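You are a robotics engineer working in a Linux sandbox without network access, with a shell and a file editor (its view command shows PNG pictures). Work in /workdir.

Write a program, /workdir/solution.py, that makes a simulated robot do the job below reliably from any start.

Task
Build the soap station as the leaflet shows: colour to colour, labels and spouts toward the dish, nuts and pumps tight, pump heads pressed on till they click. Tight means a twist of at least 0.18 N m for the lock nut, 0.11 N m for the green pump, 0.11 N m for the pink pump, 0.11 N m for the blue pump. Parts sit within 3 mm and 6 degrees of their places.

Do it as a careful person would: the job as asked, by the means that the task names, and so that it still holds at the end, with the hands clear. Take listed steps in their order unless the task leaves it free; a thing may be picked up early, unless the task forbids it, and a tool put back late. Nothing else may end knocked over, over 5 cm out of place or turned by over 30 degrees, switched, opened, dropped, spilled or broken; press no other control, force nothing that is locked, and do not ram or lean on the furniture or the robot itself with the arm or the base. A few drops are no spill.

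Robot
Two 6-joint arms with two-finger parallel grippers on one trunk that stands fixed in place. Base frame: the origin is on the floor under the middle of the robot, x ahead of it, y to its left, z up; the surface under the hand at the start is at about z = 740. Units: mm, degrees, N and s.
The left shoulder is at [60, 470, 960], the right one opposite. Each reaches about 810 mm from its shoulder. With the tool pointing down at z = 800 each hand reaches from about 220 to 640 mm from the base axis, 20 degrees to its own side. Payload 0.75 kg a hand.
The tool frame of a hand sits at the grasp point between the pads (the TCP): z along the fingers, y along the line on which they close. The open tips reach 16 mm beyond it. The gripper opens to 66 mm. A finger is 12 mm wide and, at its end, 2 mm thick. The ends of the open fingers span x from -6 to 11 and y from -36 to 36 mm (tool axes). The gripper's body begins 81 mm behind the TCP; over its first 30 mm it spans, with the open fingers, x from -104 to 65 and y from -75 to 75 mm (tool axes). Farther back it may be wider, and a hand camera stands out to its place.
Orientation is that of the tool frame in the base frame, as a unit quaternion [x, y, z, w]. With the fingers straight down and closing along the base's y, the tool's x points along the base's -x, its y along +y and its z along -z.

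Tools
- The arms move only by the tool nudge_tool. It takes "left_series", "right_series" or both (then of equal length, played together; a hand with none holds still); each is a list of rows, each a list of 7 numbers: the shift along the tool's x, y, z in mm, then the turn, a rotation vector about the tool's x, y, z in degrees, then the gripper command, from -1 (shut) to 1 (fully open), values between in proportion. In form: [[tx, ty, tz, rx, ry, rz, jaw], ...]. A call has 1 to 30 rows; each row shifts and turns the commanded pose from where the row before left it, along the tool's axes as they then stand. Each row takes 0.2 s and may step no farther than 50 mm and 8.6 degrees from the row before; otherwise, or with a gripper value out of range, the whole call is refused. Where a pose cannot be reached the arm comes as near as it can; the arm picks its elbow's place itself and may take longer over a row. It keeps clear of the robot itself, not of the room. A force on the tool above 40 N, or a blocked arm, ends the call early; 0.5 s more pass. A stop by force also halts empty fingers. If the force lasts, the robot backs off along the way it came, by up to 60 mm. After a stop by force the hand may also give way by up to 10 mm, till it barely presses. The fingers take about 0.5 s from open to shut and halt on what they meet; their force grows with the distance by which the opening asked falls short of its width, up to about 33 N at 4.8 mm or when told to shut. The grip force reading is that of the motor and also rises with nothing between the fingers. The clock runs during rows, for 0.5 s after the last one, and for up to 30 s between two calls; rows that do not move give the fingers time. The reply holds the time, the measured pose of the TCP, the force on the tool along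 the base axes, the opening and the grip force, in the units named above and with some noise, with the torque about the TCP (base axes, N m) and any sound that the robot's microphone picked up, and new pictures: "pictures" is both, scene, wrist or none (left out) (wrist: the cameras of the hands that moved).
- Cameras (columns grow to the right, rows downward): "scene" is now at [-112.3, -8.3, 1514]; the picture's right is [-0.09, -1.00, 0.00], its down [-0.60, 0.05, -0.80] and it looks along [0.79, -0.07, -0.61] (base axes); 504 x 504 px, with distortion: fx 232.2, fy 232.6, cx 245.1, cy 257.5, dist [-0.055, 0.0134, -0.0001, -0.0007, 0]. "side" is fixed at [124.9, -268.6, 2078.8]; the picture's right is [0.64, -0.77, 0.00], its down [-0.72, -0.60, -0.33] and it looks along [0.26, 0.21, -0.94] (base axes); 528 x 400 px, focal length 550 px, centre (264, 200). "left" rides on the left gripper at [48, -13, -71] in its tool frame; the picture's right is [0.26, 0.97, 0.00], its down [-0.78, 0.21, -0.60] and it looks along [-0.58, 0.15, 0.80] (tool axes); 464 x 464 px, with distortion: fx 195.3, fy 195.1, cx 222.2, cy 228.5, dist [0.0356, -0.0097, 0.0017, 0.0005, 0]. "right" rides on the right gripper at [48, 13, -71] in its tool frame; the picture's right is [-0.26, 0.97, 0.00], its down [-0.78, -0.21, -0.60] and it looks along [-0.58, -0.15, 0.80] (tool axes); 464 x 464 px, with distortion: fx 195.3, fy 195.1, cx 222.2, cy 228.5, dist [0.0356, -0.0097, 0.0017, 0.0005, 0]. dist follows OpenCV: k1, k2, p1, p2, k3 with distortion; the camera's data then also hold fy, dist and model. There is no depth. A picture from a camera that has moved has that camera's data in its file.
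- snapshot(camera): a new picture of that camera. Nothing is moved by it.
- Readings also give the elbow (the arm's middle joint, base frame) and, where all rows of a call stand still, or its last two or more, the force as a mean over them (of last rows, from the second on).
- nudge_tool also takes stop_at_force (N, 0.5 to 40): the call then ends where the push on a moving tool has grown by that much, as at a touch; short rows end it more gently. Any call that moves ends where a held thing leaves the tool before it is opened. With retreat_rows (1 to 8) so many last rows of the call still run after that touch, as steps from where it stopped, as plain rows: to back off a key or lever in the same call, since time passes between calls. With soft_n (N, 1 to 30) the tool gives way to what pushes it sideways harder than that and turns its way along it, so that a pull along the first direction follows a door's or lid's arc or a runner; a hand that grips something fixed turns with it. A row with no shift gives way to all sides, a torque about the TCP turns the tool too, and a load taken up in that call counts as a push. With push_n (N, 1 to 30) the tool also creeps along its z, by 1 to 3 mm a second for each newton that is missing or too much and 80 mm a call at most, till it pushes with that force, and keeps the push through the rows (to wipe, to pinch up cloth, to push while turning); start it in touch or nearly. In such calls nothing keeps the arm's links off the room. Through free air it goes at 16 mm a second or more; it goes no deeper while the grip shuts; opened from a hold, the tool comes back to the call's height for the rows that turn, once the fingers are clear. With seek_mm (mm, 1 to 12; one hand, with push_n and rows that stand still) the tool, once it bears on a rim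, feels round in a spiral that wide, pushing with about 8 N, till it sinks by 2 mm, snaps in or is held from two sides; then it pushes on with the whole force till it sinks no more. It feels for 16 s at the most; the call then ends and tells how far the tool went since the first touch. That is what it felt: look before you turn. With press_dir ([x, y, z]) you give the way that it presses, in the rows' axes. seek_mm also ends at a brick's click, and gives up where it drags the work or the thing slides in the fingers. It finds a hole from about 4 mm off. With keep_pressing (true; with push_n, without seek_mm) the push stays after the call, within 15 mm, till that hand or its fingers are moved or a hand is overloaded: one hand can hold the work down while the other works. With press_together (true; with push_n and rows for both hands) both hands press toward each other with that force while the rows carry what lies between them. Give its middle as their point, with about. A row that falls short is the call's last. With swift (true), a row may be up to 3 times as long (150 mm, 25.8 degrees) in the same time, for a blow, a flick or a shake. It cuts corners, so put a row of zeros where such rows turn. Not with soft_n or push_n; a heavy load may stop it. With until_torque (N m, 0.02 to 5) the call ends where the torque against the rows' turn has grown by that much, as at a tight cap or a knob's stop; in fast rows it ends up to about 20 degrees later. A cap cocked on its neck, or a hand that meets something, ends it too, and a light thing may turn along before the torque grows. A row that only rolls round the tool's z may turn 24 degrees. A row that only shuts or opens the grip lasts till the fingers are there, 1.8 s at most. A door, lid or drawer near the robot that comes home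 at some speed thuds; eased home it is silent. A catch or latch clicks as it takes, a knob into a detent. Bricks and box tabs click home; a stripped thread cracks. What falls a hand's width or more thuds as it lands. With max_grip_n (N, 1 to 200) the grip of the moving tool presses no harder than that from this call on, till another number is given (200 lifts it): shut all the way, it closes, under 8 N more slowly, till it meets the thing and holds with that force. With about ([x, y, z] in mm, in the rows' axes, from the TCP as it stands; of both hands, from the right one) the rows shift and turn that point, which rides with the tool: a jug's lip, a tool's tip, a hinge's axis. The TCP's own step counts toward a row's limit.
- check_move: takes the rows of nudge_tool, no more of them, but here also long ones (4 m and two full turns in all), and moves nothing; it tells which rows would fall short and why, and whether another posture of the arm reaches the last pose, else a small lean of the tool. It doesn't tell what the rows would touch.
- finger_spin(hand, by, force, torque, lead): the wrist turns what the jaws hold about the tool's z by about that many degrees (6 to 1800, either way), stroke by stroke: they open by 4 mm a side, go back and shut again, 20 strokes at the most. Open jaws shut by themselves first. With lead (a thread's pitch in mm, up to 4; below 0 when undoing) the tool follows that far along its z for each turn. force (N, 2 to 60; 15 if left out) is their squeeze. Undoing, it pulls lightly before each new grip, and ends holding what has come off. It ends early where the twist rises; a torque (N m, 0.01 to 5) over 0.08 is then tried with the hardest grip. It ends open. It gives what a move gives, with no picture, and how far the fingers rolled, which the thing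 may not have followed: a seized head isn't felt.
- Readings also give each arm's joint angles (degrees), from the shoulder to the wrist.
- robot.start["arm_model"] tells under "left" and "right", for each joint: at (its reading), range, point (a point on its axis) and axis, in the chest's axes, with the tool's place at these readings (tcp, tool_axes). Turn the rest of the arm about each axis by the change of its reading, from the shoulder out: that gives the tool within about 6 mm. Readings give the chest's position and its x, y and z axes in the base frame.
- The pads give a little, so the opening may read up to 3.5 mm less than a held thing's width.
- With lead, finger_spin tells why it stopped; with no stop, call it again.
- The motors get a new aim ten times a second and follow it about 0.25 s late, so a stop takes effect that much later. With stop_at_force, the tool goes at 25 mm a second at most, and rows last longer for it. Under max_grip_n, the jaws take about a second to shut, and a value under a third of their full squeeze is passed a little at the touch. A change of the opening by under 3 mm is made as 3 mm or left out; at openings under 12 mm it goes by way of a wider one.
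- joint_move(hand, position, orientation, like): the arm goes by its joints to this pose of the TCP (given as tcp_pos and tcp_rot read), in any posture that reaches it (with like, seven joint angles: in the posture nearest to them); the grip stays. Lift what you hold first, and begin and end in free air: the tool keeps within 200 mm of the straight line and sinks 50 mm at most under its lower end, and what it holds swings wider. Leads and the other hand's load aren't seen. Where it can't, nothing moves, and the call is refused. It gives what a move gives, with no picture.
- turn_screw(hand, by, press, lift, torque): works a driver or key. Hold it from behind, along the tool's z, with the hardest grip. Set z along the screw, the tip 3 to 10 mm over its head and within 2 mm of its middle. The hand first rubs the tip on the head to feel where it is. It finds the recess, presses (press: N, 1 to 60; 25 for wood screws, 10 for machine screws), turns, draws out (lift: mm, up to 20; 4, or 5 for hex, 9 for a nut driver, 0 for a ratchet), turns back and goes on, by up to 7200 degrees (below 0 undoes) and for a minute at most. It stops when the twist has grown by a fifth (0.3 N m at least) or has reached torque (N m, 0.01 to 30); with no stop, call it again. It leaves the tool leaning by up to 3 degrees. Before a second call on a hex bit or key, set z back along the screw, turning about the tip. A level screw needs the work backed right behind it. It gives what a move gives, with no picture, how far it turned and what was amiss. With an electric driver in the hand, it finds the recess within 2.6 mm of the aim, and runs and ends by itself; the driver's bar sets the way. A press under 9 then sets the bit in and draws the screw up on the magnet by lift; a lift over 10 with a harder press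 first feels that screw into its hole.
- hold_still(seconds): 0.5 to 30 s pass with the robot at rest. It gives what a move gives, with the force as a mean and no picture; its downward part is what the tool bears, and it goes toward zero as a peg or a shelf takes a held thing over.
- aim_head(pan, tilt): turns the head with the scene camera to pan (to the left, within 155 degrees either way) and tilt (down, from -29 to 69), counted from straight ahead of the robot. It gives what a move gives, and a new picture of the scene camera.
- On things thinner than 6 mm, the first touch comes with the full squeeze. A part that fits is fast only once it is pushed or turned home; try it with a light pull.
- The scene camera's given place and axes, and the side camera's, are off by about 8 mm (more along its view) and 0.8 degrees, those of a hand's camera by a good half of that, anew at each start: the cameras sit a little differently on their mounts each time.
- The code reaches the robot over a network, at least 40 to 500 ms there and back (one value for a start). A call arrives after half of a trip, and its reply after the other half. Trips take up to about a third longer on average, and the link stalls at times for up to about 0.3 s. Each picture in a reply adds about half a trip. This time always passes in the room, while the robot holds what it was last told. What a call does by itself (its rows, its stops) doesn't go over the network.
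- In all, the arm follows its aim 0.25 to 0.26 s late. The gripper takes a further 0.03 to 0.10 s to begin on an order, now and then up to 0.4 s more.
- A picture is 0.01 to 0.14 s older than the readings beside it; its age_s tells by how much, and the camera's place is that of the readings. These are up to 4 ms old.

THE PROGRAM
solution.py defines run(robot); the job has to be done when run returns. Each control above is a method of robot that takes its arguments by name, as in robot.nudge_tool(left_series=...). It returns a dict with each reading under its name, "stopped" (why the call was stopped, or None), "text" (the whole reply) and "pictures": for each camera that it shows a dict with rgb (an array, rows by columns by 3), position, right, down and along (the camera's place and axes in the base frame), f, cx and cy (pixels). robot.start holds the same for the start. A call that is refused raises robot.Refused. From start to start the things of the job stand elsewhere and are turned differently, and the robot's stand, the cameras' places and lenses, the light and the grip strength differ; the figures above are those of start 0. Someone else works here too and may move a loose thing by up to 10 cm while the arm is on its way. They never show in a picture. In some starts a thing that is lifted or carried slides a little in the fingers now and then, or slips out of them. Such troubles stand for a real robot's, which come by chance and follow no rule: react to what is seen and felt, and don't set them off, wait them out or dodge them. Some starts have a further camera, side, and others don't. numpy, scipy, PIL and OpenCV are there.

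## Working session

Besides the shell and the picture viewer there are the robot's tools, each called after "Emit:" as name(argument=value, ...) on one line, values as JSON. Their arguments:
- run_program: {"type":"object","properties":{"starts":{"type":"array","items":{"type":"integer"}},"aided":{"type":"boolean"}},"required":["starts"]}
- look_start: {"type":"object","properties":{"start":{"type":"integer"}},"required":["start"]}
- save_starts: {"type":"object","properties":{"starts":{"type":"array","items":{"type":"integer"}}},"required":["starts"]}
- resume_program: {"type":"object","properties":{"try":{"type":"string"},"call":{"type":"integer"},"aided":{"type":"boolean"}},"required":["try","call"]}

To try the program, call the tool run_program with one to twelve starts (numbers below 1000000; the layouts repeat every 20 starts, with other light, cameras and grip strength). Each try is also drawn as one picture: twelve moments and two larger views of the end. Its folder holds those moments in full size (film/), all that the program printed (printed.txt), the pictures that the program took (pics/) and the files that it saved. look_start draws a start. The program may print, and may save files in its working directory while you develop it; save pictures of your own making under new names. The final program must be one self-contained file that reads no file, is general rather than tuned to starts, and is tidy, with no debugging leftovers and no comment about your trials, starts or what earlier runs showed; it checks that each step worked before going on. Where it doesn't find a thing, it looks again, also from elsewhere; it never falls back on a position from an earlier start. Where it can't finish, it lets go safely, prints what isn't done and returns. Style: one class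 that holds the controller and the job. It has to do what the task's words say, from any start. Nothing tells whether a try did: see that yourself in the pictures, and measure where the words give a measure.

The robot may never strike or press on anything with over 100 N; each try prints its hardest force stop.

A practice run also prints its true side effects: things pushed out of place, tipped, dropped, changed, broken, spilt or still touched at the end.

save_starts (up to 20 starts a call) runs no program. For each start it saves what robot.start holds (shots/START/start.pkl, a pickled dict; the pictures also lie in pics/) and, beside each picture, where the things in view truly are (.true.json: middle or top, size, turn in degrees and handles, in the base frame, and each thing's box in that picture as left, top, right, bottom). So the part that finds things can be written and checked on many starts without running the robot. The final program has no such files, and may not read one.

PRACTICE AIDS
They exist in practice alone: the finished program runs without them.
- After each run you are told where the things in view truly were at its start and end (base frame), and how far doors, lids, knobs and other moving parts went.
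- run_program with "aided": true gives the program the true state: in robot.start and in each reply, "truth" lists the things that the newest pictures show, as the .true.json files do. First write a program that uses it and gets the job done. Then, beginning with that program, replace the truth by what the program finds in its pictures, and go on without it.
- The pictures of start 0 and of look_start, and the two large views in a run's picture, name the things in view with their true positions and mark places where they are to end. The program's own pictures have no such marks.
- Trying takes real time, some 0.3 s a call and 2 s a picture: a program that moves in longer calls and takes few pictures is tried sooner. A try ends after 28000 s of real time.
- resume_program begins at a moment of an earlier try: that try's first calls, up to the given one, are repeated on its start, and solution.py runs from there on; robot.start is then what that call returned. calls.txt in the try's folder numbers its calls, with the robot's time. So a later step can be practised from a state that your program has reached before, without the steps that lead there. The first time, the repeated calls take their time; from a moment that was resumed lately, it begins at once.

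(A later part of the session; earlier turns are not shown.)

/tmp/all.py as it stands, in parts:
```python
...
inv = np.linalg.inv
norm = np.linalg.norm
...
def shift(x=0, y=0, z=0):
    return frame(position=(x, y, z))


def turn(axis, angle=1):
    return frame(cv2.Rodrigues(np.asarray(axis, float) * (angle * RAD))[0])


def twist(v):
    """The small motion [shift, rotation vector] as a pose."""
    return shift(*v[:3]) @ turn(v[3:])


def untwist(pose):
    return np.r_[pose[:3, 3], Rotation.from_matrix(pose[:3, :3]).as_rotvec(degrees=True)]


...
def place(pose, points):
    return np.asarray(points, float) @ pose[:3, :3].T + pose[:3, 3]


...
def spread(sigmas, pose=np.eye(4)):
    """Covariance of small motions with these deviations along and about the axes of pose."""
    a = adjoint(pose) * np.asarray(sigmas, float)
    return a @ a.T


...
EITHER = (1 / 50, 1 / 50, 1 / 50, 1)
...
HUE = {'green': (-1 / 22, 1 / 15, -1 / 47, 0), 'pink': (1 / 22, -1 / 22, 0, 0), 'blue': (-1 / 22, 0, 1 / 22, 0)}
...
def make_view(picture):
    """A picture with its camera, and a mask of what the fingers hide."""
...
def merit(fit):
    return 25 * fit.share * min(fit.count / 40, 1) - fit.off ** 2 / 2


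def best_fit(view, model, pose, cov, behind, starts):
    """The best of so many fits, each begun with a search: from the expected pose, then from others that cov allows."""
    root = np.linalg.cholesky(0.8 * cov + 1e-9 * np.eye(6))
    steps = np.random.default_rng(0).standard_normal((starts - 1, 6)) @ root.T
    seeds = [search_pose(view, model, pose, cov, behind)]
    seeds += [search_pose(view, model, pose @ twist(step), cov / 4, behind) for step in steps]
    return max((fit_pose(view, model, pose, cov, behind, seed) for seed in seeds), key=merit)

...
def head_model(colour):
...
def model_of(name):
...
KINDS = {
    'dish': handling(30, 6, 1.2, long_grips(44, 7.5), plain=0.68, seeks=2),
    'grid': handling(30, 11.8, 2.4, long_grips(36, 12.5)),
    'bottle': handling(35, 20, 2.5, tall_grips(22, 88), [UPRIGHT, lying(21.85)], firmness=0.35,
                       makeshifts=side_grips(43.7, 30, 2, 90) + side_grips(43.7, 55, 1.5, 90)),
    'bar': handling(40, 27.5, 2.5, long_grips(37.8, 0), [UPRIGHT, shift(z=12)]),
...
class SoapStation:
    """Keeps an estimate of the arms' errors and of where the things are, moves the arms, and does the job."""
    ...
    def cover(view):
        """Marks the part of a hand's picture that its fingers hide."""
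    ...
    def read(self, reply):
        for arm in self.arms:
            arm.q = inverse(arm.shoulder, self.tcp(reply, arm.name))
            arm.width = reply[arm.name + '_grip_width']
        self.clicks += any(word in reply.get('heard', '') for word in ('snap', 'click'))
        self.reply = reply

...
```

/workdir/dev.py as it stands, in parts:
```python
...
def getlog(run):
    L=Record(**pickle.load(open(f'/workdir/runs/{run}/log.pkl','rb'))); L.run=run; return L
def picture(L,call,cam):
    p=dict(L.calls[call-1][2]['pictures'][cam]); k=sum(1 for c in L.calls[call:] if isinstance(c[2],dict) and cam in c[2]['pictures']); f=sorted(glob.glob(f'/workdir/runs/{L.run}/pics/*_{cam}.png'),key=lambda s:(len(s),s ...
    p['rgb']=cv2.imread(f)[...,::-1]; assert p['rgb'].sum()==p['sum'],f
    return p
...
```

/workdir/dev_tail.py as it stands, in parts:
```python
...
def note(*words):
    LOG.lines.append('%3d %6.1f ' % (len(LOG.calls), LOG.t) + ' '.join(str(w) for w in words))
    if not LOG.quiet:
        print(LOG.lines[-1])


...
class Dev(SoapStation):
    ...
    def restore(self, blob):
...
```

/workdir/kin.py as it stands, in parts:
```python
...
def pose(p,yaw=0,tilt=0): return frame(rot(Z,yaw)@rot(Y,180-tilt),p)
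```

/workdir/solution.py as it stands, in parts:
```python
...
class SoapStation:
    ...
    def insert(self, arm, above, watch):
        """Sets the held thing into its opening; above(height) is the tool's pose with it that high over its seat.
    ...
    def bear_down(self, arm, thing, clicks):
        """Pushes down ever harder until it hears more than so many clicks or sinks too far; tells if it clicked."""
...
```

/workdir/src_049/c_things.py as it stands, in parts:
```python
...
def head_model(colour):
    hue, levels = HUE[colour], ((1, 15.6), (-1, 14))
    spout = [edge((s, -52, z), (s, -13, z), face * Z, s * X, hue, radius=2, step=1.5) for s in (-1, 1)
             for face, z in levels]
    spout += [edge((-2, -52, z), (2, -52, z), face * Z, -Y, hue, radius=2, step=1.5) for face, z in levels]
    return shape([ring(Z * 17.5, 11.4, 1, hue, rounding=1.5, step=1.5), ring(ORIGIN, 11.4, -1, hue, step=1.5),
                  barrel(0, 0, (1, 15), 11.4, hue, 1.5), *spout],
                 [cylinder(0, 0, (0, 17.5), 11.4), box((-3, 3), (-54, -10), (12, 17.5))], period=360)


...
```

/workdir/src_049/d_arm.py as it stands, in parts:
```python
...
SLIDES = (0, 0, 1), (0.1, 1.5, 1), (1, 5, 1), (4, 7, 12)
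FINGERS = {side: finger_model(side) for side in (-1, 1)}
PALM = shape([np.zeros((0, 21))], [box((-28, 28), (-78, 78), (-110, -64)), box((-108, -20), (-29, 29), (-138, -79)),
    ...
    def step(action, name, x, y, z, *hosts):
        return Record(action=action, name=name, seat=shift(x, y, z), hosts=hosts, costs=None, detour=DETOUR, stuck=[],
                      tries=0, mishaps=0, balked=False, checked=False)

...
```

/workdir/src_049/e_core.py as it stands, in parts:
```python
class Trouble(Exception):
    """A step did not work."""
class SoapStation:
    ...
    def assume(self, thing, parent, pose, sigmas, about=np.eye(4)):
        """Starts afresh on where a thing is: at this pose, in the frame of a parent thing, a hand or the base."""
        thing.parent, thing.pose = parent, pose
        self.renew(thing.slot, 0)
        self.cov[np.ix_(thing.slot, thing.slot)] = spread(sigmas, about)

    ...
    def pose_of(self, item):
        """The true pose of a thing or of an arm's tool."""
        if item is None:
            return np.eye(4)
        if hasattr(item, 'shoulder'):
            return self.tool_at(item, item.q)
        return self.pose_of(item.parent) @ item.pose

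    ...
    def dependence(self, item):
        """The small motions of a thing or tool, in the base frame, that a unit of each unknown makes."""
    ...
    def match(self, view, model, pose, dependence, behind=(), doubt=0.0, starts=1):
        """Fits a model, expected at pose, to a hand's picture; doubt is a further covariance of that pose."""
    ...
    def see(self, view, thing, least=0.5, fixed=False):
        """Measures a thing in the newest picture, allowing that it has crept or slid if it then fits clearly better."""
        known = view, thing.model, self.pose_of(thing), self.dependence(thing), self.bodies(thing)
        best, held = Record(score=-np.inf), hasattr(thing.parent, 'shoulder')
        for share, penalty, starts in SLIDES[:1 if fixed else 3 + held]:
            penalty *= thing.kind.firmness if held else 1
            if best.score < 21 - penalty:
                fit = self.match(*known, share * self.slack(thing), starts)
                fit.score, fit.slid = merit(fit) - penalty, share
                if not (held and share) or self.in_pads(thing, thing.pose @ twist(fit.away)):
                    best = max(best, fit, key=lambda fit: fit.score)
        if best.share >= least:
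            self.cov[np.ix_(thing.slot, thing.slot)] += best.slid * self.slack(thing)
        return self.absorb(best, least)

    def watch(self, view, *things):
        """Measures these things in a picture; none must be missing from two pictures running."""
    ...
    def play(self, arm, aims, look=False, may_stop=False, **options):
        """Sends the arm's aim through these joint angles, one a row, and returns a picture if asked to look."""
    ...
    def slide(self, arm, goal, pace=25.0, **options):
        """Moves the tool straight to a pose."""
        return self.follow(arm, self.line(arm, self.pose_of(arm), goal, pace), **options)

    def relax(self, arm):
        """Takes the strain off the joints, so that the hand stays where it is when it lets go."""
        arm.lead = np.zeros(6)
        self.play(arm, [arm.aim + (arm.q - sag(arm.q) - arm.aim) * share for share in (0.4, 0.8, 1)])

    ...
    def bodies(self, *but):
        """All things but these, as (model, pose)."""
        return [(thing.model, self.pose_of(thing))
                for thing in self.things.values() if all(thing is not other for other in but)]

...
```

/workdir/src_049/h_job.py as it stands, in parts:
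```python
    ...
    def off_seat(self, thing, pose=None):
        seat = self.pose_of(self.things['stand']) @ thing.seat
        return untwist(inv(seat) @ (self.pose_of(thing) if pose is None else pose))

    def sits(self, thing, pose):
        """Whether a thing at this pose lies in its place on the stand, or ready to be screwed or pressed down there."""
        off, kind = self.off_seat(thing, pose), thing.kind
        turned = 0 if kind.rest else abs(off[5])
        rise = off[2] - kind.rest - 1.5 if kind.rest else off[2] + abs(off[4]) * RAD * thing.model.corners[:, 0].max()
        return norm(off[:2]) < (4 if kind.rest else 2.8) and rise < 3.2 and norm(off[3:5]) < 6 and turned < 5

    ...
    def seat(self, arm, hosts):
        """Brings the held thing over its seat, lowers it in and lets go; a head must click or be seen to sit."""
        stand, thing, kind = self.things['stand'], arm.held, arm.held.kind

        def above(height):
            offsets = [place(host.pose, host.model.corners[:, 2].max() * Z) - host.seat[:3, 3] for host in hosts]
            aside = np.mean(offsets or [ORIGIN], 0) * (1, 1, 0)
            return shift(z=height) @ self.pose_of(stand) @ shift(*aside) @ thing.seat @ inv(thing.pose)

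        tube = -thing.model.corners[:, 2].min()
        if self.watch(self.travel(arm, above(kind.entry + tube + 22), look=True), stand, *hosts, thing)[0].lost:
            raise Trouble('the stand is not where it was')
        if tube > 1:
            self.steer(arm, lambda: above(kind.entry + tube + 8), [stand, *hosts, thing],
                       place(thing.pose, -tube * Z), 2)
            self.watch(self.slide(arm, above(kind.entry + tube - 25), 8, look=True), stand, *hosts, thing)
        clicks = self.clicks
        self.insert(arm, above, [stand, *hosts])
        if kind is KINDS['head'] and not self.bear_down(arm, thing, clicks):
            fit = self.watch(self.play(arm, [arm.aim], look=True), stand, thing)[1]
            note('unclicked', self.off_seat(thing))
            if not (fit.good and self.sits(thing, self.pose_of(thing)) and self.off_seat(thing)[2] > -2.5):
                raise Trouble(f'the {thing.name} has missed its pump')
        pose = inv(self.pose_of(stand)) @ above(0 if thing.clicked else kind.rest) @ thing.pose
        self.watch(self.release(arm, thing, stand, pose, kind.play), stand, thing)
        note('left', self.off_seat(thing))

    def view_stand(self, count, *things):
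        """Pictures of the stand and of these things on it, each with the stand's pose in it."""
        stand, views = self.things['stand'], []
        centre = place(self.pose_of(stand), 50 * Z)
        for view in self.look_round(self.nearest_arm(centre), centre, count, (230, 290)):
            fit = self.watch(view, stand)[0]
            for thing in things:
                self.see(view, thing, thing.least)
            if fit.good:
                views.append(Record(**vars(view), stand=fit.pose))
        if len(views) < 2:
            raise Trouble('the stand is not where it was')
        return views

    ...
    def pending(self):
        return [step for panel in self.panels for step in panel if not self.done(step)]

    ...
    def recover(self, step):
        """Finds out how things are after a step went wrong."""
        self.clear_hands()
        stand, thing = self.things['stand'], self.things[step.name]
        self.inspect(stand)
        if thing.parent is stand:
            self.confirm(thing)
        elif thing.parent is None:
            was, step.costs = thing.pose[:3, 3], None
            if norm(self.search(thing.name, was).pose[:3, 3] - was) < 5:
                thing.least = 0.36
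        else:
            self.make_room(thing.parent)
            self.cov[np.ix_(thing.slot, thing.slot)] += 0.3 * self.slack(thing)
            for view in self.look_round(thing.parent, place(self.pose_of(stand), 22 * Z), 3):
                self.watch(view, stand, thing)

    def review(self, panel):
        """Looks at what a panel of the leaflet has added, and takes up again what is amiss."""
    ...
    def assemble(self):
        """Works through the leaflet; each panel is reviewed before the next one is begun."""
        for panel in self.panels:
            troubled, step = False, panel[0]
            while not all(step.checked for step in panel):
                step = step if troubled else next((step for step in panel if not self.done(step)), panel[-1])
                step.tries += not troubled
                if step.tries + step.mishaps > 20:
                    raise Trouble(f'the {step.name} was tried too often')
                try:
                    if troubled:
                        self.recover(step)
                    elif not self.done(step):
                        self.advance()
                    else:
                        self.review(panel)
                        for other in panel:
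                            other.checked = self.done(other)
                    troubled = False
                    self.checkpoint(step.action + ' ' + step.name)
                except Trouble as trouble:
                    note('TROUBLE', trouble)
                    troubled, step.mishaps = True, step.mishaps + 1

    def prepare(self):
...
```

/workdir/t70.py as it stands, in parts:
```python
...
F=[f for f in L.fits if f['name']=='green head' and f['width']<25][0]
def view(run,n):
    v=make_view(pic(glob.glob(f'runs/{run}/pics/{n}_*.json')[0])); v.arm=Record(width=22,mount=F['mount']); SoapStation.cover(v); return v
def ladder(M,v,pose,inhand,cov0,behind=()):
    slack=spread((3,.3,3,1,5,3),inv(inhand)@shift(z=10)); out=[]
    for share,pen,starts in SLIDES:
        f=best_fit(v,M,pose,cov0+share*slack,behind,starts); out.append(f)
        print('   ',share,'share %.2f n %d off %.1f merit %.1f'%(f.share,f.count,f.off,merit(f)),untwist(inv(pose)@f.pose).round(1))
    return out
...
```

```bash
cd /workdir && cat > t71.py <<'E'
exec(open('t70.py').read().split('ims=[]')[0])
import copy
HUE['any']=EITHER; A=head_model('any')
def first(M,v,tilts):
    fs=[best_fit(v,M,inv(F['mount'])@inv(g.pose),spread((3,3,3,2,2,4)),(),8) for g in KINDS['head'].grips if g.tilt in tilts]
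    return max(fs,key=merit)
for run,ns,c,tilt in (('049_start368',(851,852,854,857,872),'green',(0,)),('047_start332',(823,824,826),'green',(10,)),('049_start374',(717,718,720,736,741),'pink',(20,))):
    M=model_of(c+' head'); f=first(M,view(run,ns[0]),tilt); print(run,'first %.2f %d'%(f.share,f.count))
    slack=spread((3,.3,3,1,5,3),inv(F['mount']@f.pose)@shift(z=10))
    for n in ns[1:]:
        w=view(run,n); print(n); ladder(M,w,f.pose,F['mount']@f.pose,spread((.4,)*6))
        a=best_fit(w,A,f.pose,spread((.4,)*6),(),1); print('    agnostic share %.2f n %d merit %.1f'%(a.share,a.count,merit(a)))
        if n in (852,824):
            fs=[best_fit(w,M,f.pose@twist(np.random.randn(6)*.3),spread((.6,)*6)+4*slack,(),12) for k in range(8)]
            print('    far:',['%.2f/%.0f/%.0f'%(x.share,merit(x),norm(untwist(inv(f.pose)@x.pose)[3:5])) for x in fs])
E
time python t71.py
```

```text
049_start368 first 0.76 39
852
    0 share 0.40 n 21 off 1.0 merit 4.9 [ 0.3 -0.   0.1 -0.1  0.1  0.2]
    0.1 share 0.41 n 21 off 0.6 merit 5.5 [ 0.1 -0.   0.3 -0.3 -0.   0.5]
    1 share 0.43 n 23 off 0.4 merit 6.2 [-0.1  0.2  0.1 -0.8 -0.   0.9]
    4 share 0.56 n 32 off 0.9 merit 11.1 [ 0.9 -1.3 -0.6  4.7  0.8  1.6]
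    agnostic share 0.84 n 43 merit 20.8
    far: ['0.45/8/0', '0.55/10/2', '0.55/11/3', '0.55/11/3', '0.51/8/0', '0.47/8/1', '0.56/11/4', '0.57/12/4']
854
    0 share 0.44 n 22 off 0.9 merit 5.9 [ 0.3 -0.   0.1 -0.1  0.1  0.1]
    0.1 share 0.50 n 25 off 0.8 merit 7.6 [ 0.2 -0.6  0.5 -0.2 -0.1  0.2]
    1 share 0.54 n 27 off 0.5 merit 9.2 [ 0.5 -1.3 -0.1 -0.6 -0.3  0.1]
    4 share 0.57 n 30 off 0.4 merit 11.0 [ 0.7 -1.9 -0.8 -0.5 -0.5  0.3]
    agnostic share 0.78 n 40 merit 19.4
857
    0 share 0.45 n 22 off 1.1 merit 5.7 [ 0.3 -0.2  0.3 -0.   0.1  0.1]
    0.1 share 0.54 n 27 off 0.8 merit 8.9 [ 0.2 -0.7  0.3 -0.3 -0.1  0.3]
    1 share 0.56 n 28 off 0.6 merit 9.8 [ 0.4 -1.5 -0.5 -0.7 -0.2  0.4]
    4 share 0.57 n 29 off 0.4 merit 10.6 [ 0.6 -2.  -1.2 -0.1 -0.1  0.8]
    agnostic share 0.78 n 40 merit 19.2
872
    0 share 0.00 n 0 off 0.0 merit -0.0 [ 0.  0. -0. -0.  0. -0.]
    0.1 share 0.17 n 8 off 1.8 merit -0.9 [-0.4  1.8 -0.7  0.4  0.1 -0. ]
    1 share 0.19 n 12 off 1.5 merit 0.4 [-0.6  1.9 -1.  -2.3 -0.5  3.1]
    4 share 0.22 n 14 off 0.9 merit 1.6 [-0.6  1.8 -1.3 -3.  -0.6  3.8]
    agnostic share 0.05 n 2 merit 0.1
047_start332 first 0.59 53
824
    0 share 0.56 n 49 off 0.9 merit 13.4 [-0.3 -0.   0.1 -0.1 -0.1 -0.2]
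    0.1 share 0.56 n 49 off 0.6 merit 13.7 [-0.3 -0.2  0.2 -0.3  0.  -0.3]
    1 share 0.56 n 51 off 0.8 merit 13.8 [-0.5 -0.4 -1.  -1.7  0.6 -0.4]
    4 share 0.61 n 54 off 0.5 merit 15.1 [-1.1 -2.1 -1.5 -2.1  1.2  0.2]
    agnostic share 0.59 n 53 merit 14.5
    far: ['0.60/15/2', '0.61/15/3', '0.60/15/2', '0.61/15/2', '0.61/15/3', '0.61/15/3', '0.57/14/2', '0.60/15/2']
826
    0 share 0.64 n 57 off 1.0 merit 15.5 [-0.3  0.1  0.1 -0.1 -0.1 -0.2]
    0.1 share 0.64 n 57 off 0.8 merit 15.6 [-0.2  0.1  0.2 -0.6  0.2 -0.5]
    1 share 0.71 n 64 off 1.5 merit 16.6 [-1.  -1.  -1.6 -4.5  2.2  0.1]
    4 share 0.73 n 67 off 1.0 merit 17.6 [-1.1 -0.7 -1.3 -5.2  2.9  0.4]
    agnostic share 0.58 n 52 merit 14.2
049_start374 first 0.57 41
718
    0 share 0.47 n 33 off 1.2 merit 8.9 [-0.4  0.   0.1 -0.1 -0.1 -0.3]
    0.1 share 0.47 n 33 off 0.9 merit 9.4 [-0.2  0.2  0.3 -0.3 -0.2 -0.6]
    1 share 0.48 n 35 off 0.6 merit 10.5 [-0.1  0.5  0.7 -0.6 -0.2 -0.7]
    4 share 0.49 n 36 off 0.5 merit 11.0 [-0.1  0.6  0.8 -1.8 -0.1 -0.5]
    agnostic share 0.53 n 37 merit 11.7
720
    0 share 0.44 n 31 off 0.9 merit 8.4 [-0.3 -0.   0.1 -0.  -0.1 -0.2]
    0.1 share 0.46 n 33 off 0.8 merit 9.2 [-0.1  0.1  0.3 -0.3 -0.2 -0.7]
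    1 share 0.48 n 35 off 0.5 merit 10.5 [ 0.1  0.4  0.8 -1.  -0.1 -1. ]
    4 share 0.47 n 35 off 0.3 merit 10.5 [ 0.1  0.4  0.8 -1.4 -0.2 -0.9]
    agnostic share 0.62 n 43 merit 14.5
736
    0 share 0.41 n 29 off 0.4 merit 7.3 [-0.1  0.  -0.   0.  -0.   0. ]
    0.1 share 0.41 n 29 off 0.4 merit 7.3 [-0.2 -0.1 -0.1  0.1 -0.   0.1]
    1 share 0.47 n 32 off 1.1 merit 9.0 [-0.5 -2.  -1.2  2.7 -0.6  0.2]
    4 share 0.51 n 34 off 0.6 merit 10.7 [-0.5 -2.1 -1.4  3.4 -0.8  0.1]
    agnostic share 0.41 n 29 merit 7.4
741
    0 share 0.22 n 15 off 0.6 merit 2.0 [ 0.   0.1 -0.2  0.   0.   0. ]
    0.1 share 0.25 n 18 off 1.3 merit 2.0 [ 0.3  0.3 -0.1 -0.   0.4  1.1]
    1 share 0.41 n 32 off 2.0 merit 6.3 [ 0.8  3.5 -1.7 -3.9  1.8  2.6]
    4 share 0.68 n 55 off 3.3 merit 11.5 [ 0.3  9.6  5.1 -5.1  2.7  4. ]
    agnostic share 0.28 n 20 merit 3.5
real	0m10.902s
user	0m12.281s
sys	0m0.183s
```

```bash
cd /workdir && sed -n 136,143p src/c_things.py; grep -n "def others" -A4 dev.py; cat > t72.py <<'E'
from replay import *
HUE['any']=EITHER; A=head_model('any'); B=model_of('bar')
rows=[];bars=[]
t0=time.time()
for run in sorted(glob.glob('runs/042*'))+sorted(glob.glob('runs/048*')):
    run=run.split('/')[1]; L=getlog(run); k=0
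    for f in L.fits:
        if 'head' in f['name'] and 19<f['width']<24:
            k+=1; M=model_of(f['name'])
            if k%2 and f['share']>.6: continue
            v=make_view(picture(L,f['call'],f['arm'])); v.arm=Record(width=f['width'],mount=f['mount']); SoapStation.cover(v)
            c=spread((.45,)*6); h=best_fit(v,M,f['expected'],c,(),1); a=best_fit(v,A,f['expected'],c,(),1)
            d=untwist(inv(f['expected'])@f['pose']); rows.append([h.share,a.share,merit(h),merit(a),f['share'],norm(d[:3]),norm(d[3:]),norm(untwist(inv(h.pose)@a.pose)[:3])])
            if norm(d[:3])>1.8 or norm(d[3:])>3: print(run,f['call'],f['name'],'logged %.2f'%f['share'],d.round(1),'hue %.1f agn %.1f'%(merit(h),merit(a)))
            bar=f['world']['bar']; hw=f['world'][f['name']]
            if norm((hw[:3,3]-bar[:3,3])[:2])<70 and hw[2,3]-bar[2,3]<70 and len(bars)<70:
                beh=[(model_of(n),inv(f['cam'])@p) for n,p in f['world'].items() if n!='bar' and 'tray' not in n and n!='leaflet']
                bars.append([x for dz in (0,5,10) for g in [best_fit(v,B,inv(f['cam'])@shift(z=-dz)@bar,spread((.7,.7,.7,.3,.3,.4)),beh,1)] for x in (g.share,g.count)])
r=np.array(rows); win=r[:,3]-3>r[:,2]; print(len(r),'agn wins',win.sum(),'mean shares',r[:,:2].mean(0),'pose diff when win',r[win,7].mean(),r[win,7].max(),'hue<.48',(r[:,0]<.48).sum(),'both<.48',((r[:,0]<.48)&(r[:,1]<.48)).sum())
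b=np.array(bars); print(len(b)); print(np.percentile(b,[0,5,25,50,75,95,100],axis=0)); print('ratio',np.percentile(b[:,2]/b[:,0],[5,50,95,100]),np.percentile(b[:,4]/b[:,0],[5,50,95,100]),time.time()-t0)
E
timeout 120 python t72.py
```

```text
def model_of(name):
    first, *rest = name.split()
    if first in COLOURS:
        return {'bottle': bottle_model, 'pump': pump_model, 'head': head_model}[rest[0]](first)
    if rest == ['tray']:
        return tray_model(first == 'bottle')
    return {'stand': stand_model, 'dish': dish_model, 'grid': grid_model, 'bar': bar_model, 'nut': nut_model,
            'leaflet': leaflet_model, 'supports': supports_model}[first]()
57:def others(f,name):
58-    return [(model_of(n),inv(f['cam'])@p) for n,p in f['world'].items() if n!=name]
59-def show(run,calls,name='a',cols=3,k=1.4,only=None):
60-    L=getlog(run); ims=[]
61-    calls=[next(k for k in range(c,c+50) if isinstance(L.calls[k-1][2],dict) and L.calls[k-1][2]['pictures']) for c in calls]
042_start264 656 pink head logged 0.85 [ 0.1  0.7 -0.1 -0.6  0.4 -3.5] hue 5.2 agn 6.1
042_start269 684 blue head logged 0.85 [-1.5  3.1 -3.1  7.1  0.6 -3.5] hue 9.7 agn 11.2
042_start276 754 blue head logged 0.76 [  0.1  -0.1  -2.9 -11.4  -3.1   8.8] hue -1.5 agn 6.3
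048_start340 881 green head logged 0.07 [-2.5 -4.4  2.9 -2.   1.2 -0.5] hue 0.2 agn 7.2
048_start340 887 green head logged 0.15 [ 0.8  1.1 -2.   2.5 -2.2 -3.7] hue 0.9 agn 10.3
048_start340 888 green head logged 0.08 [-2.  -3.4  2.4 -0.4  0.3  0.4] hue -0.0 agn 2.8
048_start340 893 green head logged 0.19 [-2.7 -4.3 -0.4 -0.8  0.7  0.9] hue 1.2 agn 5.1
048_start340 895 green head logged 0.12 [-2.2 -3.5  2.5  0.3  0.2  1.3] hue 0.1 agn 2.4
048_start340 901 green head logged 0.10 [-1.8 -3.4  2.8 -0.9  0.3 -0.7] hue 0.2 agn 8.0
048_start340 902 green head logged 0.13 [-1.4 -3.2  3.1 -1.7  0.6 -1.9] hue 0.1 agn 4.6
048_start340 908 green head logged 0.19 [ 6.7 10.6 -3.1  2.6 -1.9 -0.2] hue 0.5 agn 6.3
048_start340 909 green head logged 0.05 [-1.8 -3.1  2.1 -0.8  0.6  0.4] hue 0.0 agn 0.9
048_start340 910 green head logged 0.13 [-1.5 -2.8  2.3 -0.3 -0.1 -0.8] hue 0.0 agn 1.2
048_start340 916 green head logged 0.14 [-2.9 -3.6 -2.6  3.3 -1.   3.7] hue 0.4 agn 5.7
048_start340 917 green head logged 0.05 [ 0.3  0.5 -2.5 -2.4  1.2 -0.2] hue 0.1 agn 2.3
048_start340 922 green head logged 0.12 [ 4.1  6.2 -1.7  0.6 -1.1 -2.8] hue 0.1 agn 4.3
048_start340 923 green head logged 0.10 [-0.3  0.1  0.1  2.2 -0.2  4.1] hue 0.2 agn 2.0
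048_start340 929 green head logged 0.11 [ 1.   3.  -1.8  8.6 -3.5  6.7] hue 0.1 agn 2.1
048_start340 935 green head logged 0.13 [-1.9 -3.9  0.4 -4.3  1.7 -3.3] hue 0.0 agn 5.9
048_start340 936 green head logged 0.18 [-0.3  0.4 -1.1 11.1 -6.   4.9] hue 0.1 agn 5.5
048_start340 937 green head logged 0.10 [-1.6 -3.2  1.4 -3.1  1.2 -2.4] hue 0.1 agn 2.8
048_start340 938 green head logged 0.07 [-1.5 -2.8  3.5  0.1  0.1  0.2] hue 0.0 agn 0.3
048_start344 796 pink head logged 0.50 [-1.8 -5.3 11.4  3.4 -3.3 -2.7] hue 0.0 agn -3.4
048_start344 812 pink head logged 0.24 [ 0.9  1.3  1.1 -1.   0.7 -0.1] hue -0.4 agn 3.9
048_start344 824 pink head logged 0.27 [-0.2  0.5  0.8  0.1 -0.4 -3.1] hue -0.2 agn 3.6
048_start344 825 pink head logged 0.59 [ -2.3  -0.3   0.6 -22.9  11.1  -6.8] hue 0.2 agn -1.1
048_start344 909 pink head logged 0.57 [ 0.7  4.7 -2.2 -4.   1.2 -1.7] hue 12.1 agn 16.8
048_start349 799 green head logged 0.14 [-2.6 -4.2  1.3 -0.4  0.2 -0. ] hue -0.0 agn 0.6
048_start349 805 green head logged 0.23 [-2.9 -4.9  0.9 -1.1  0.5  0.6] hue 0.0 agn 0.6
048_start349 806 green head logged 0.20 [-3.1 -5.3  0.4 -1.2  0.6 -0.1] hue -0.0 agn 0.8
048_start349 807 green head logged 0.28 [-2.9 -5.   0.8  0.2 -0.1 -1.4] hue -0.0 agn 1.5
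048_start349 809 green head logged 0.23 [-2.8 -4.5  1.8  0.1 -0.1 -0.1] hue 0.1 agn 1.3
048_start349 936 blue head logged 0.68 [-0.1  7.6 -0.1 14.7  5.2  9.5] hue 0.1 agn -2.2
048_start355 706 green head logged 0.40 [-3.2  5.3  3.9 -4.7 -3.6 -1. ] hue 0.0 agn 2.4
048_start355 707 green head logged 0.81 [-2.9  5.2  5.4 -3.7 -2.5 -0.9] hue 0.1 agn 8.3
048_start355 727 green head logged 0.85 [-0.4 -0.3 -0.   0.4  0.4 -3.6] hue 4.4 agn 11.8
048_start355 827 pink head logged 0.45 [-1.7 -1.9 -4.9  4.6 -1.7  2.1] hue 1.8 agn 7.2
218 agn wins 74 mean shares [0.52 0.6 ] pose diff when win 0.3904937206021163 1.2919773343774306 hue<.48 63 both<.48 46
70
[[  0.52  31.08   0.33  19.     0.26  11.44]
 [  0.62  34.81   0.45  21.94   0.36  15.13]
 [  0.69  76.95   0.48  46.02   0.46  43.27]
 [  0.77 104.84   0.58  72.15   0.57  61.47]
 [  0.83 125.34   0.67  90.3    0.63  76.67]
 [  0.89 142.13   0.78 109.6    0.68  87.46]
 [  0.92 160.73   0.83 137.66   0.74  88.86]]
ratio [0.61 0.76 0.96 0.98] [0.46 0.74 0.85 0.88] 14.844103336334229
```

```bash
cd /workdir && cat > t73.py <<'E'
from replay import *
B=model_of('bar'); out=[]; rng=np.random.default_rng(1); t0=time.time()
for run in sorted(glob.glob('runs/042*')):
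    run=run.split('/')[1]; L=getlog(run); seen=set()
    for f in L.fits:
        if 'head' in f['name'] and 19<f['width']<24:
            bar=f['world']['bar']; hw=f['world'][f['name']]; key=f['name'],hw[2,3]-bar[2,3]>62
            if not(norm((hw[:3,3]-bar[:3,3])[:2])<70 and 45<hw[2,3]-bar[2,3]<85) or key in seen: continue
            seen.add(key)
            v=make_view(picture(L,f['call'],f['arm'])); v.arm=Record(width=f['width'],mount=f['mount']); SoapStation.cover(v)
            at=place(inv(bar),hw[:3,3])*(1,0,0); row=[]
            for dz,tx,ty in ((0,0,0),(18,0,0),(15,8,0),(15,-8,4)):
                stale=bar@shift(*at)@turn(X,tx)@turn(Y,ty)@shift(*-at-dz*Z)@twist(rng.normal(size=6)*(.7,.7,.5,.2,.2,.3))
                beh=[(model_of(n),inv(f['cam'])@(p if n==f['name'] else stale@inv(bar)@p)) for n,p in f['world'].items() if n!='bar' and 'tray' not in n and n!='leaflet']
                E=inv(f['cam'])@stale; c=spread((.7,.7,.7,.3,.3,.4))
                a=best_fit(v,B,E,c+spread((1.5,1.5,.3,.2,.2,1)),beh,1); w=best_fit(v,B,E@shift(z=15),c+spread((4,4,8,5,3,2)),beh,8)
                row+=[a.share,w.share,place(inv(E)@w.pose,at)[2]]
            out.append(row)
o=np.array(out); print(len(o),time.time()-t0)
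for k in range(4):
    a,w,z=o[:,3*k:3*k+3].T
    print(k,'stay',np.percentile(a,[0,10,50,90,100]),'wide-stay',np.percentile(w-a,[0,10,50,90,100]),'z',np.percentile(z,[0,10,50,90,100]),'verdict',[np.mean((w>a+m)&(z>6)).round(2) for m in (0,.04,.08)], 'stay<.75*true',np.mean(a<.8*o[:,0]).round(2))
E
timeout 170 python t73.py
```

```text
72 97.1981475353241
0 stay [0.5  0.65 0.77 0.86 0.97] wide-stay [-0.04 -0.    0.02  0.15  0.26] z [-3.21 -0.83  0.57  3.01  4.83] verdict [np.float64(0.0), np.float64(0.0), np.float64(0.0)] stay<.75*true 0.0
1 stay [0.24 0.42 0.56 0.67 0.77] wide-stay [-0.04  0.04  0.1   0.26  0.34] z [13.09 16.15 17.53 18.91 21.02] verdict [np.float64(0.99), np.float64(0.88), np.float64(0.68)] stay<.75*true 0.72
2 stay [0.26 0.34 0.41 0.56 0.77] wide-stay [0.01 0.1  0.3  0.42 0.46] z [12.09 13.38 14.79 16.37 17.7 ] verdict [np.float64(1.0), np.float64(0.97), np.float64(0.9)] stay<.75*true 0.89
3 stay [0.24 0.33 0.47 0.64 0.72] wide-stay [-0.14  0.05  0.22  0.38  0.47] z [ 8.   11.97 14.71 17.85 19.97] verdict [np.float64(0.94), np.float64(0.93), np.float64(0.82)] stay<.75*true 0.82
```

```bash
cd /workdir && cat > e1.py <<'E'
def S(f,a,b):
    p='src/'+f; s=open(p).read(); assert s.count(a)==1,(f,a,s.count(a)); open(p,'w').write(s.replace(a,b))
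S('c_things.py','''    hue, levels = HUE[colour], ((1, 15.6), (-1, 14))
''','''    hue, levels = HUE.get(colour, EITHER), ((1, 15.6), (-1, 14))
''')
S('d_arm.py','''FINGERS = {side''','''COLOURLESS_HEAD = head_model(None)  # a held head may show against its own colour
FINGERS = {side''')
S('e_core.py','''        known = view, thing.model, self.pose_of(thing), self.dependence(thing), self.bodies(thing)
''','''        known = self.pose_of(thing), self.dependence(thing), self.bodies(thing)
''')
S('e_core.py','''        for share, penalty, starts in SLIDES[:1 if fixed else 3 + held]:
''','''        guesses = [(thing.model, *slide) for slide in SLIDES[:1 if fixed else 3 + held]]
        if held and thing.kind is KINDS['head']:
            guesses.insert(1, (COLOURLESS_HEAD, 0, 3, 1))
        for model, share, penalty, starts in guesses:
''')
S('e_core.py','''self.match(*known, share''','''self.match(view, model, *known, share''')
S('h_job.py','''        if kind is KINDS['head'] and not self.bear_down(arm, thing, clicks):
            fit = self.watch(self.play(arm, [arm.aim], look=True), stand, thing)[1]
            note('unclicked', self.off_seat(thing))
            if not (fit.good and self.sits(thing, self.pose_of(thing)) and self.off_seat(thing)[2] > -2.5):
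                raise Trouble(f'the {thing.name} has missed its pump')
''','''        if kind is KINDS['head'] and not (self.bear_down(arm, thing, clicks) or self.on_pump(arm)):
            raise Trouble(f'the {thing.name} has missed its pump')
''')
S('h_job.py','''a head must click or be seen to sit."""''','''a head must be on its pump for that."""''')
S('h_job.py','''    def view_stand(self, count, *things):
''','''    def on_pump(self, arm):
        """Whether a held head that has not clicked is on its pump: it is seen there, or the bar comes up with it."""
        head, bar, view = arm.held, self.things['bar'], self.play(arm, [arm.aim], look=True)
        self.see(view, self.things['stand'])
        if self.see(view, head).good and self.sits(head, self.pose_of(head)) and self.off_seat(head)[2] > -2.5:
            return True
        tool, under = self.pose_of(arm), (inv(self.pose_of(bar)) @ self.pose_of(head))[0, 3] * X
        view, halfway = self.slide(arm, shift(z=30) @ tool, 6, look=True), shift(z=15)
        fit = self.match(view, bar.model, self.pose_of(bar) @ halfway, self.dependence(bar), self.bodies(bar),
                         spread((4, 4, 8, 5, 3, 2)), 8)
        if fit.share < 0.4 or place(halfway @ twist(fit.away), under)[2] < 7:
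            return False
        self.slide(arm, tool, 6)
        self.relax(arm)
        return True

    def view_stand(self, count, *things):
''')
S('h_job.py','''22 * Z), 3):
                self.watch(view, stand, thing)
''','''22 * Z), 3):
                self.watch(view, stand)
                self.see(view, thing, thing.least)
''')
S('h_job.py','''step.mishaps + 1
''','''step.mishaps + (3 if troubled else 1)
''')
E
python e1.py && cat > t74.py <<'E'
from replay import *
L=getlog('042_start279')
c0=max(c for c in L.states if c<[f for f in L.fits if f['name']=='green head' and f['width']<25][0]['call'])
Fs=[f for f in L.fits if f['name']=='green head' and f['width']<25]; print([f['call'] for f in Fs],c0)
job=Dev.__new__(Dev); job.restore(L.states[c0])
h=job.things['green head']; step=[s for s in job.pending() if s.name=='green head'][0]; h.seat=step.seat
def at(F):
    job.read(L.calls[F['call']-1][2]); arm=[a for a in job.arms if a.name==F['arm']][0]
    v=make_view(picture(L,F['call'],F['arm'])); v.arm,v.q=arm,arm.q; job.cover(v); return arm,v
arm,v=at(Fs[0]); arm.held=h; job.assume(h,arm,Fs[0]['mount']@Fs[0]['expected'],(.5,)*6)
for F in Fs:
    arm,v=at(F); job.see(v,job.things['stand']); f=job.see(v,h); print(F['call'],f.good,round(f.share,2),f.slid,f.score,job.off_seat(h))
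job.play=lambda *a,**k: v; moves=[]; job.slide=lambda *a,**k: (moves.append(a[1][:3,3]),v)[1]; job.relax=lambda a: None
print('stayed ->',job.on_pump(arm),moves)
job.things['bar'].pose=job.things['bar'].pose@shift(z=-18); moves.clear()
print('lifted ->',job.on_pump(arm),moves)
E
python t74.py; python build.py final && python lint.py; diff final_049.py solution.py
```

```text
[676, 677, 679, 680, 681] 668
676 True 0.74 0 13.642578906417862 [ 284.4   -19.1   -98.69   -0.04    0.02 -113.91]
677 True 0.76 0 14.287226786181535 [ 0.06  0.95 28.78  0.6   0.05  0.24]
679 True 0.8 0 15.040837411065365 [-0.26  1.19 15.75  0.39 -0.05  0.51]
680 True 0.77 0 14.078378732762607 [ 0.39 -0.92 15.69 -0.05 -0.23  0.38]
681 True 0.82 0 15.55424013996696 [ 1.89  0.99 14.03  0.37 -0.84  0.42]
stayed -> False [array([294.63, -16.29, 938.95])]
lifted -> True [array([294.64, -16.29, 938.94]), array([294.64, -16.29, 908.94])]
2365 lines
once: ['run', '__init__']
attrs never read {None}
blank runs []
624c624
<     hue, levels = HUE[colour], ((1, 15.6), (-1, 14))
---
>     hue, levels = HUE.get(colour, EITHER), ((1, 15.6), (-1, 14))
675a676
> COLOURLESS_HEAD = head_model(None)  # a held head may show against its own colour
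979c980
<         known = view, thing.model, self.pose_of(thing), self.dependence(thing), self.bodies(thing)
---
>         known = self.pose_of(thing), self.dependence(thing), self.bodies(thing)
981c982,985
<         for share, penalty, starts in SLIDES[:1 if fixed else 3 + held]:
---
>         guesses = [(thing.model, *slide) for slide in SLIDES[:1 if fixed else 3 + held]]
>         if held and thing.kind is KINDS['head']:
>             guesses.insert(1, (COLOURLESS_HEAD, 0, 3, 1))
>         for model, share, penalty, starts in guesses:
984c988
<                 fit = self.match(*known, share * self.slack(thing), starts)
---
>                 fit = self.match(view, model, *known, share * self.slack(thing), starts)
2170c2174
<         """Brings the held thing over its seat, lowers it in and lets go; a head must click or be seen to sit."""
---
>         """Brings the held thing over its seat, lowers it in and lets go; a head must be on its pump for that."""
2187,2190c2191,2192
<         if kind is KINDS['head'] and not self.bear_down(arm, thing, clicks):
<             fit = self.watch(self.play(arm, [arm.aim], look=True), stand, thing)[1]
<             if not (fit.good and self.sits(thing, self.pose_of(thing)) and self.off_seat(thing)[2] > -2.5):
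<                 raise Trouble(f'the {thing.name} has missed its pump')
---
>         if kind is KINDS['head'] and not (self.bear_down(arm, thing, clicks) or self.on_pump(arm)):
>             raise Trouble(f'the {thing.name} has missed its pump')
2193a2196,2211
>     def on_pump(self, arm):
>         """Whether a held head that has not clicked is on its pump: it is seen there, or the bar comes up with it."""
>         head, bar, view = arm.held, self.things['bar'], self.play(arm, [arm.aim], look=True)
>         self.see(view, self.things['stand'])
>         if self.see(view, head).good and self.sits(head, self.pose_of(head)) and self.off_seat(head)[2] > -2.5:
>             return True
>         tool, under = self.pose_of(arm), (inv(self.pose_of(bar)) @ self.pose_of(head))[0, 3] * X
>         view, halfway = self.slide(arm, shift(z=30) @ tool, 6, look=True), shift(z=15)
>         fit = self.match(view, bar.model, self.pose_of(bar) @ halfway, self.dependence(bar), self.bodies(bar),
>                          spread((4, 4, 8, 5, 3, 2)), 8)
>         if fit.share < 0.4 or place(halfway @ twist(fit.away), under)[2] < 7:
>             return False
>         self.slide(arm, tool, 6)
>         self.relax(arm)
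>         return True
> 
2277c2295,2296
<                 self.watch(view, stand, thing)
---
>                 self.watch(view, stand)
>                 self.see(view, thing, thing.least)
2312c2331
<                     troubled, step.mishaps = True, step.mishaps + 1
---
>                     troubled, step.mishaps = True, step.mishaps + (3 if troubled else 1)
```

```bash
cd /workdir && python tr.py 042_start279 676 690 f | cut -c1-130; cp solution.py final_050.py; cp -r src src_050
```

```text
676 fit green head ok share 0.74 n 29 off 0.5 [0.1 0.1 0.1 0.2 -0.1 -0.5]
677 fit stand ok share 0.69 n 99 off 0.9 [0.4 0 0.2 -0.1 0 0.1]
677 fit green pump ok share 1.00 n 85 off 1.4 [0.3 0.3 0.2 -0.1 -0.1 0]
677 fit green head ok share 0.75 n 28 off 0.8 [0 -0.1 0.2 0 -0.1 -0.2]
679 fit stand ok share 0.73 n 107 off 0.7 [-0.2 0.2 0.1 0 0 0]
679 fit green pump ok share 0.98 n 59 off 0.3 [0.1 0 0 0 0 0]
679 fit green head ok share 0.77 n 29 off 0.4 [-0.1 0.1 0.1 0 0 0]
680 fit stand ok share 0.66 n 98 off 0.6 [-0.3 0 -0.1 0 0 0]
680 fit green pump ok share 0.98 n 65 off 0.8 [0.2 -0.1 0 0 0 0]
680 fit green head ok share 0.76 n 28 off 0.4 [-0.1 0 0.1 -0.1 0 0]
681 fit stand ok share 0.73 n 107 off 0.6 [-0.2 0.1 0 0 0 0]
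681 fit green pump ok share 1.00 n 62 off 0.4 [0.1 -0.1 0 0 0 0]
681 fit green head ok share 0.82 n 30 off 0.4 [-0.1 0 0.1 0 0 0]
681 hover [1.9 1.1 13.7 0.2 -0.8 0] >9.2 >6.3
684 down [-1.6 -0.6 6.2 0 0.2 0.2]
685 press 4 [-57.9 33.3 145.4] [-4.3, 13.3, 7.1]
686 press 8 [-57.6 33.7 144.6] [-2.5, 6.9, 11.8]
687 nudge_tool {'heard': 'snap'}
687 press 12 [-57.7 34.1 140.4] [-2.8, 10.9, 12.2]
690 fit stand ok share 0.81 n 118 off 0.7 [0.2 0 0.1 -0.1 0 0.1]
690 fit green head ok share 0.63 n 56 off 1 [-0.6 -0.5 0.5 0.1 -0.2 -0.5]
690 left [-0.4 -0.5 0.5 0.1 -0.2 -0.5]
690 ===== put green head
690 plan pink head 1 left -10
```

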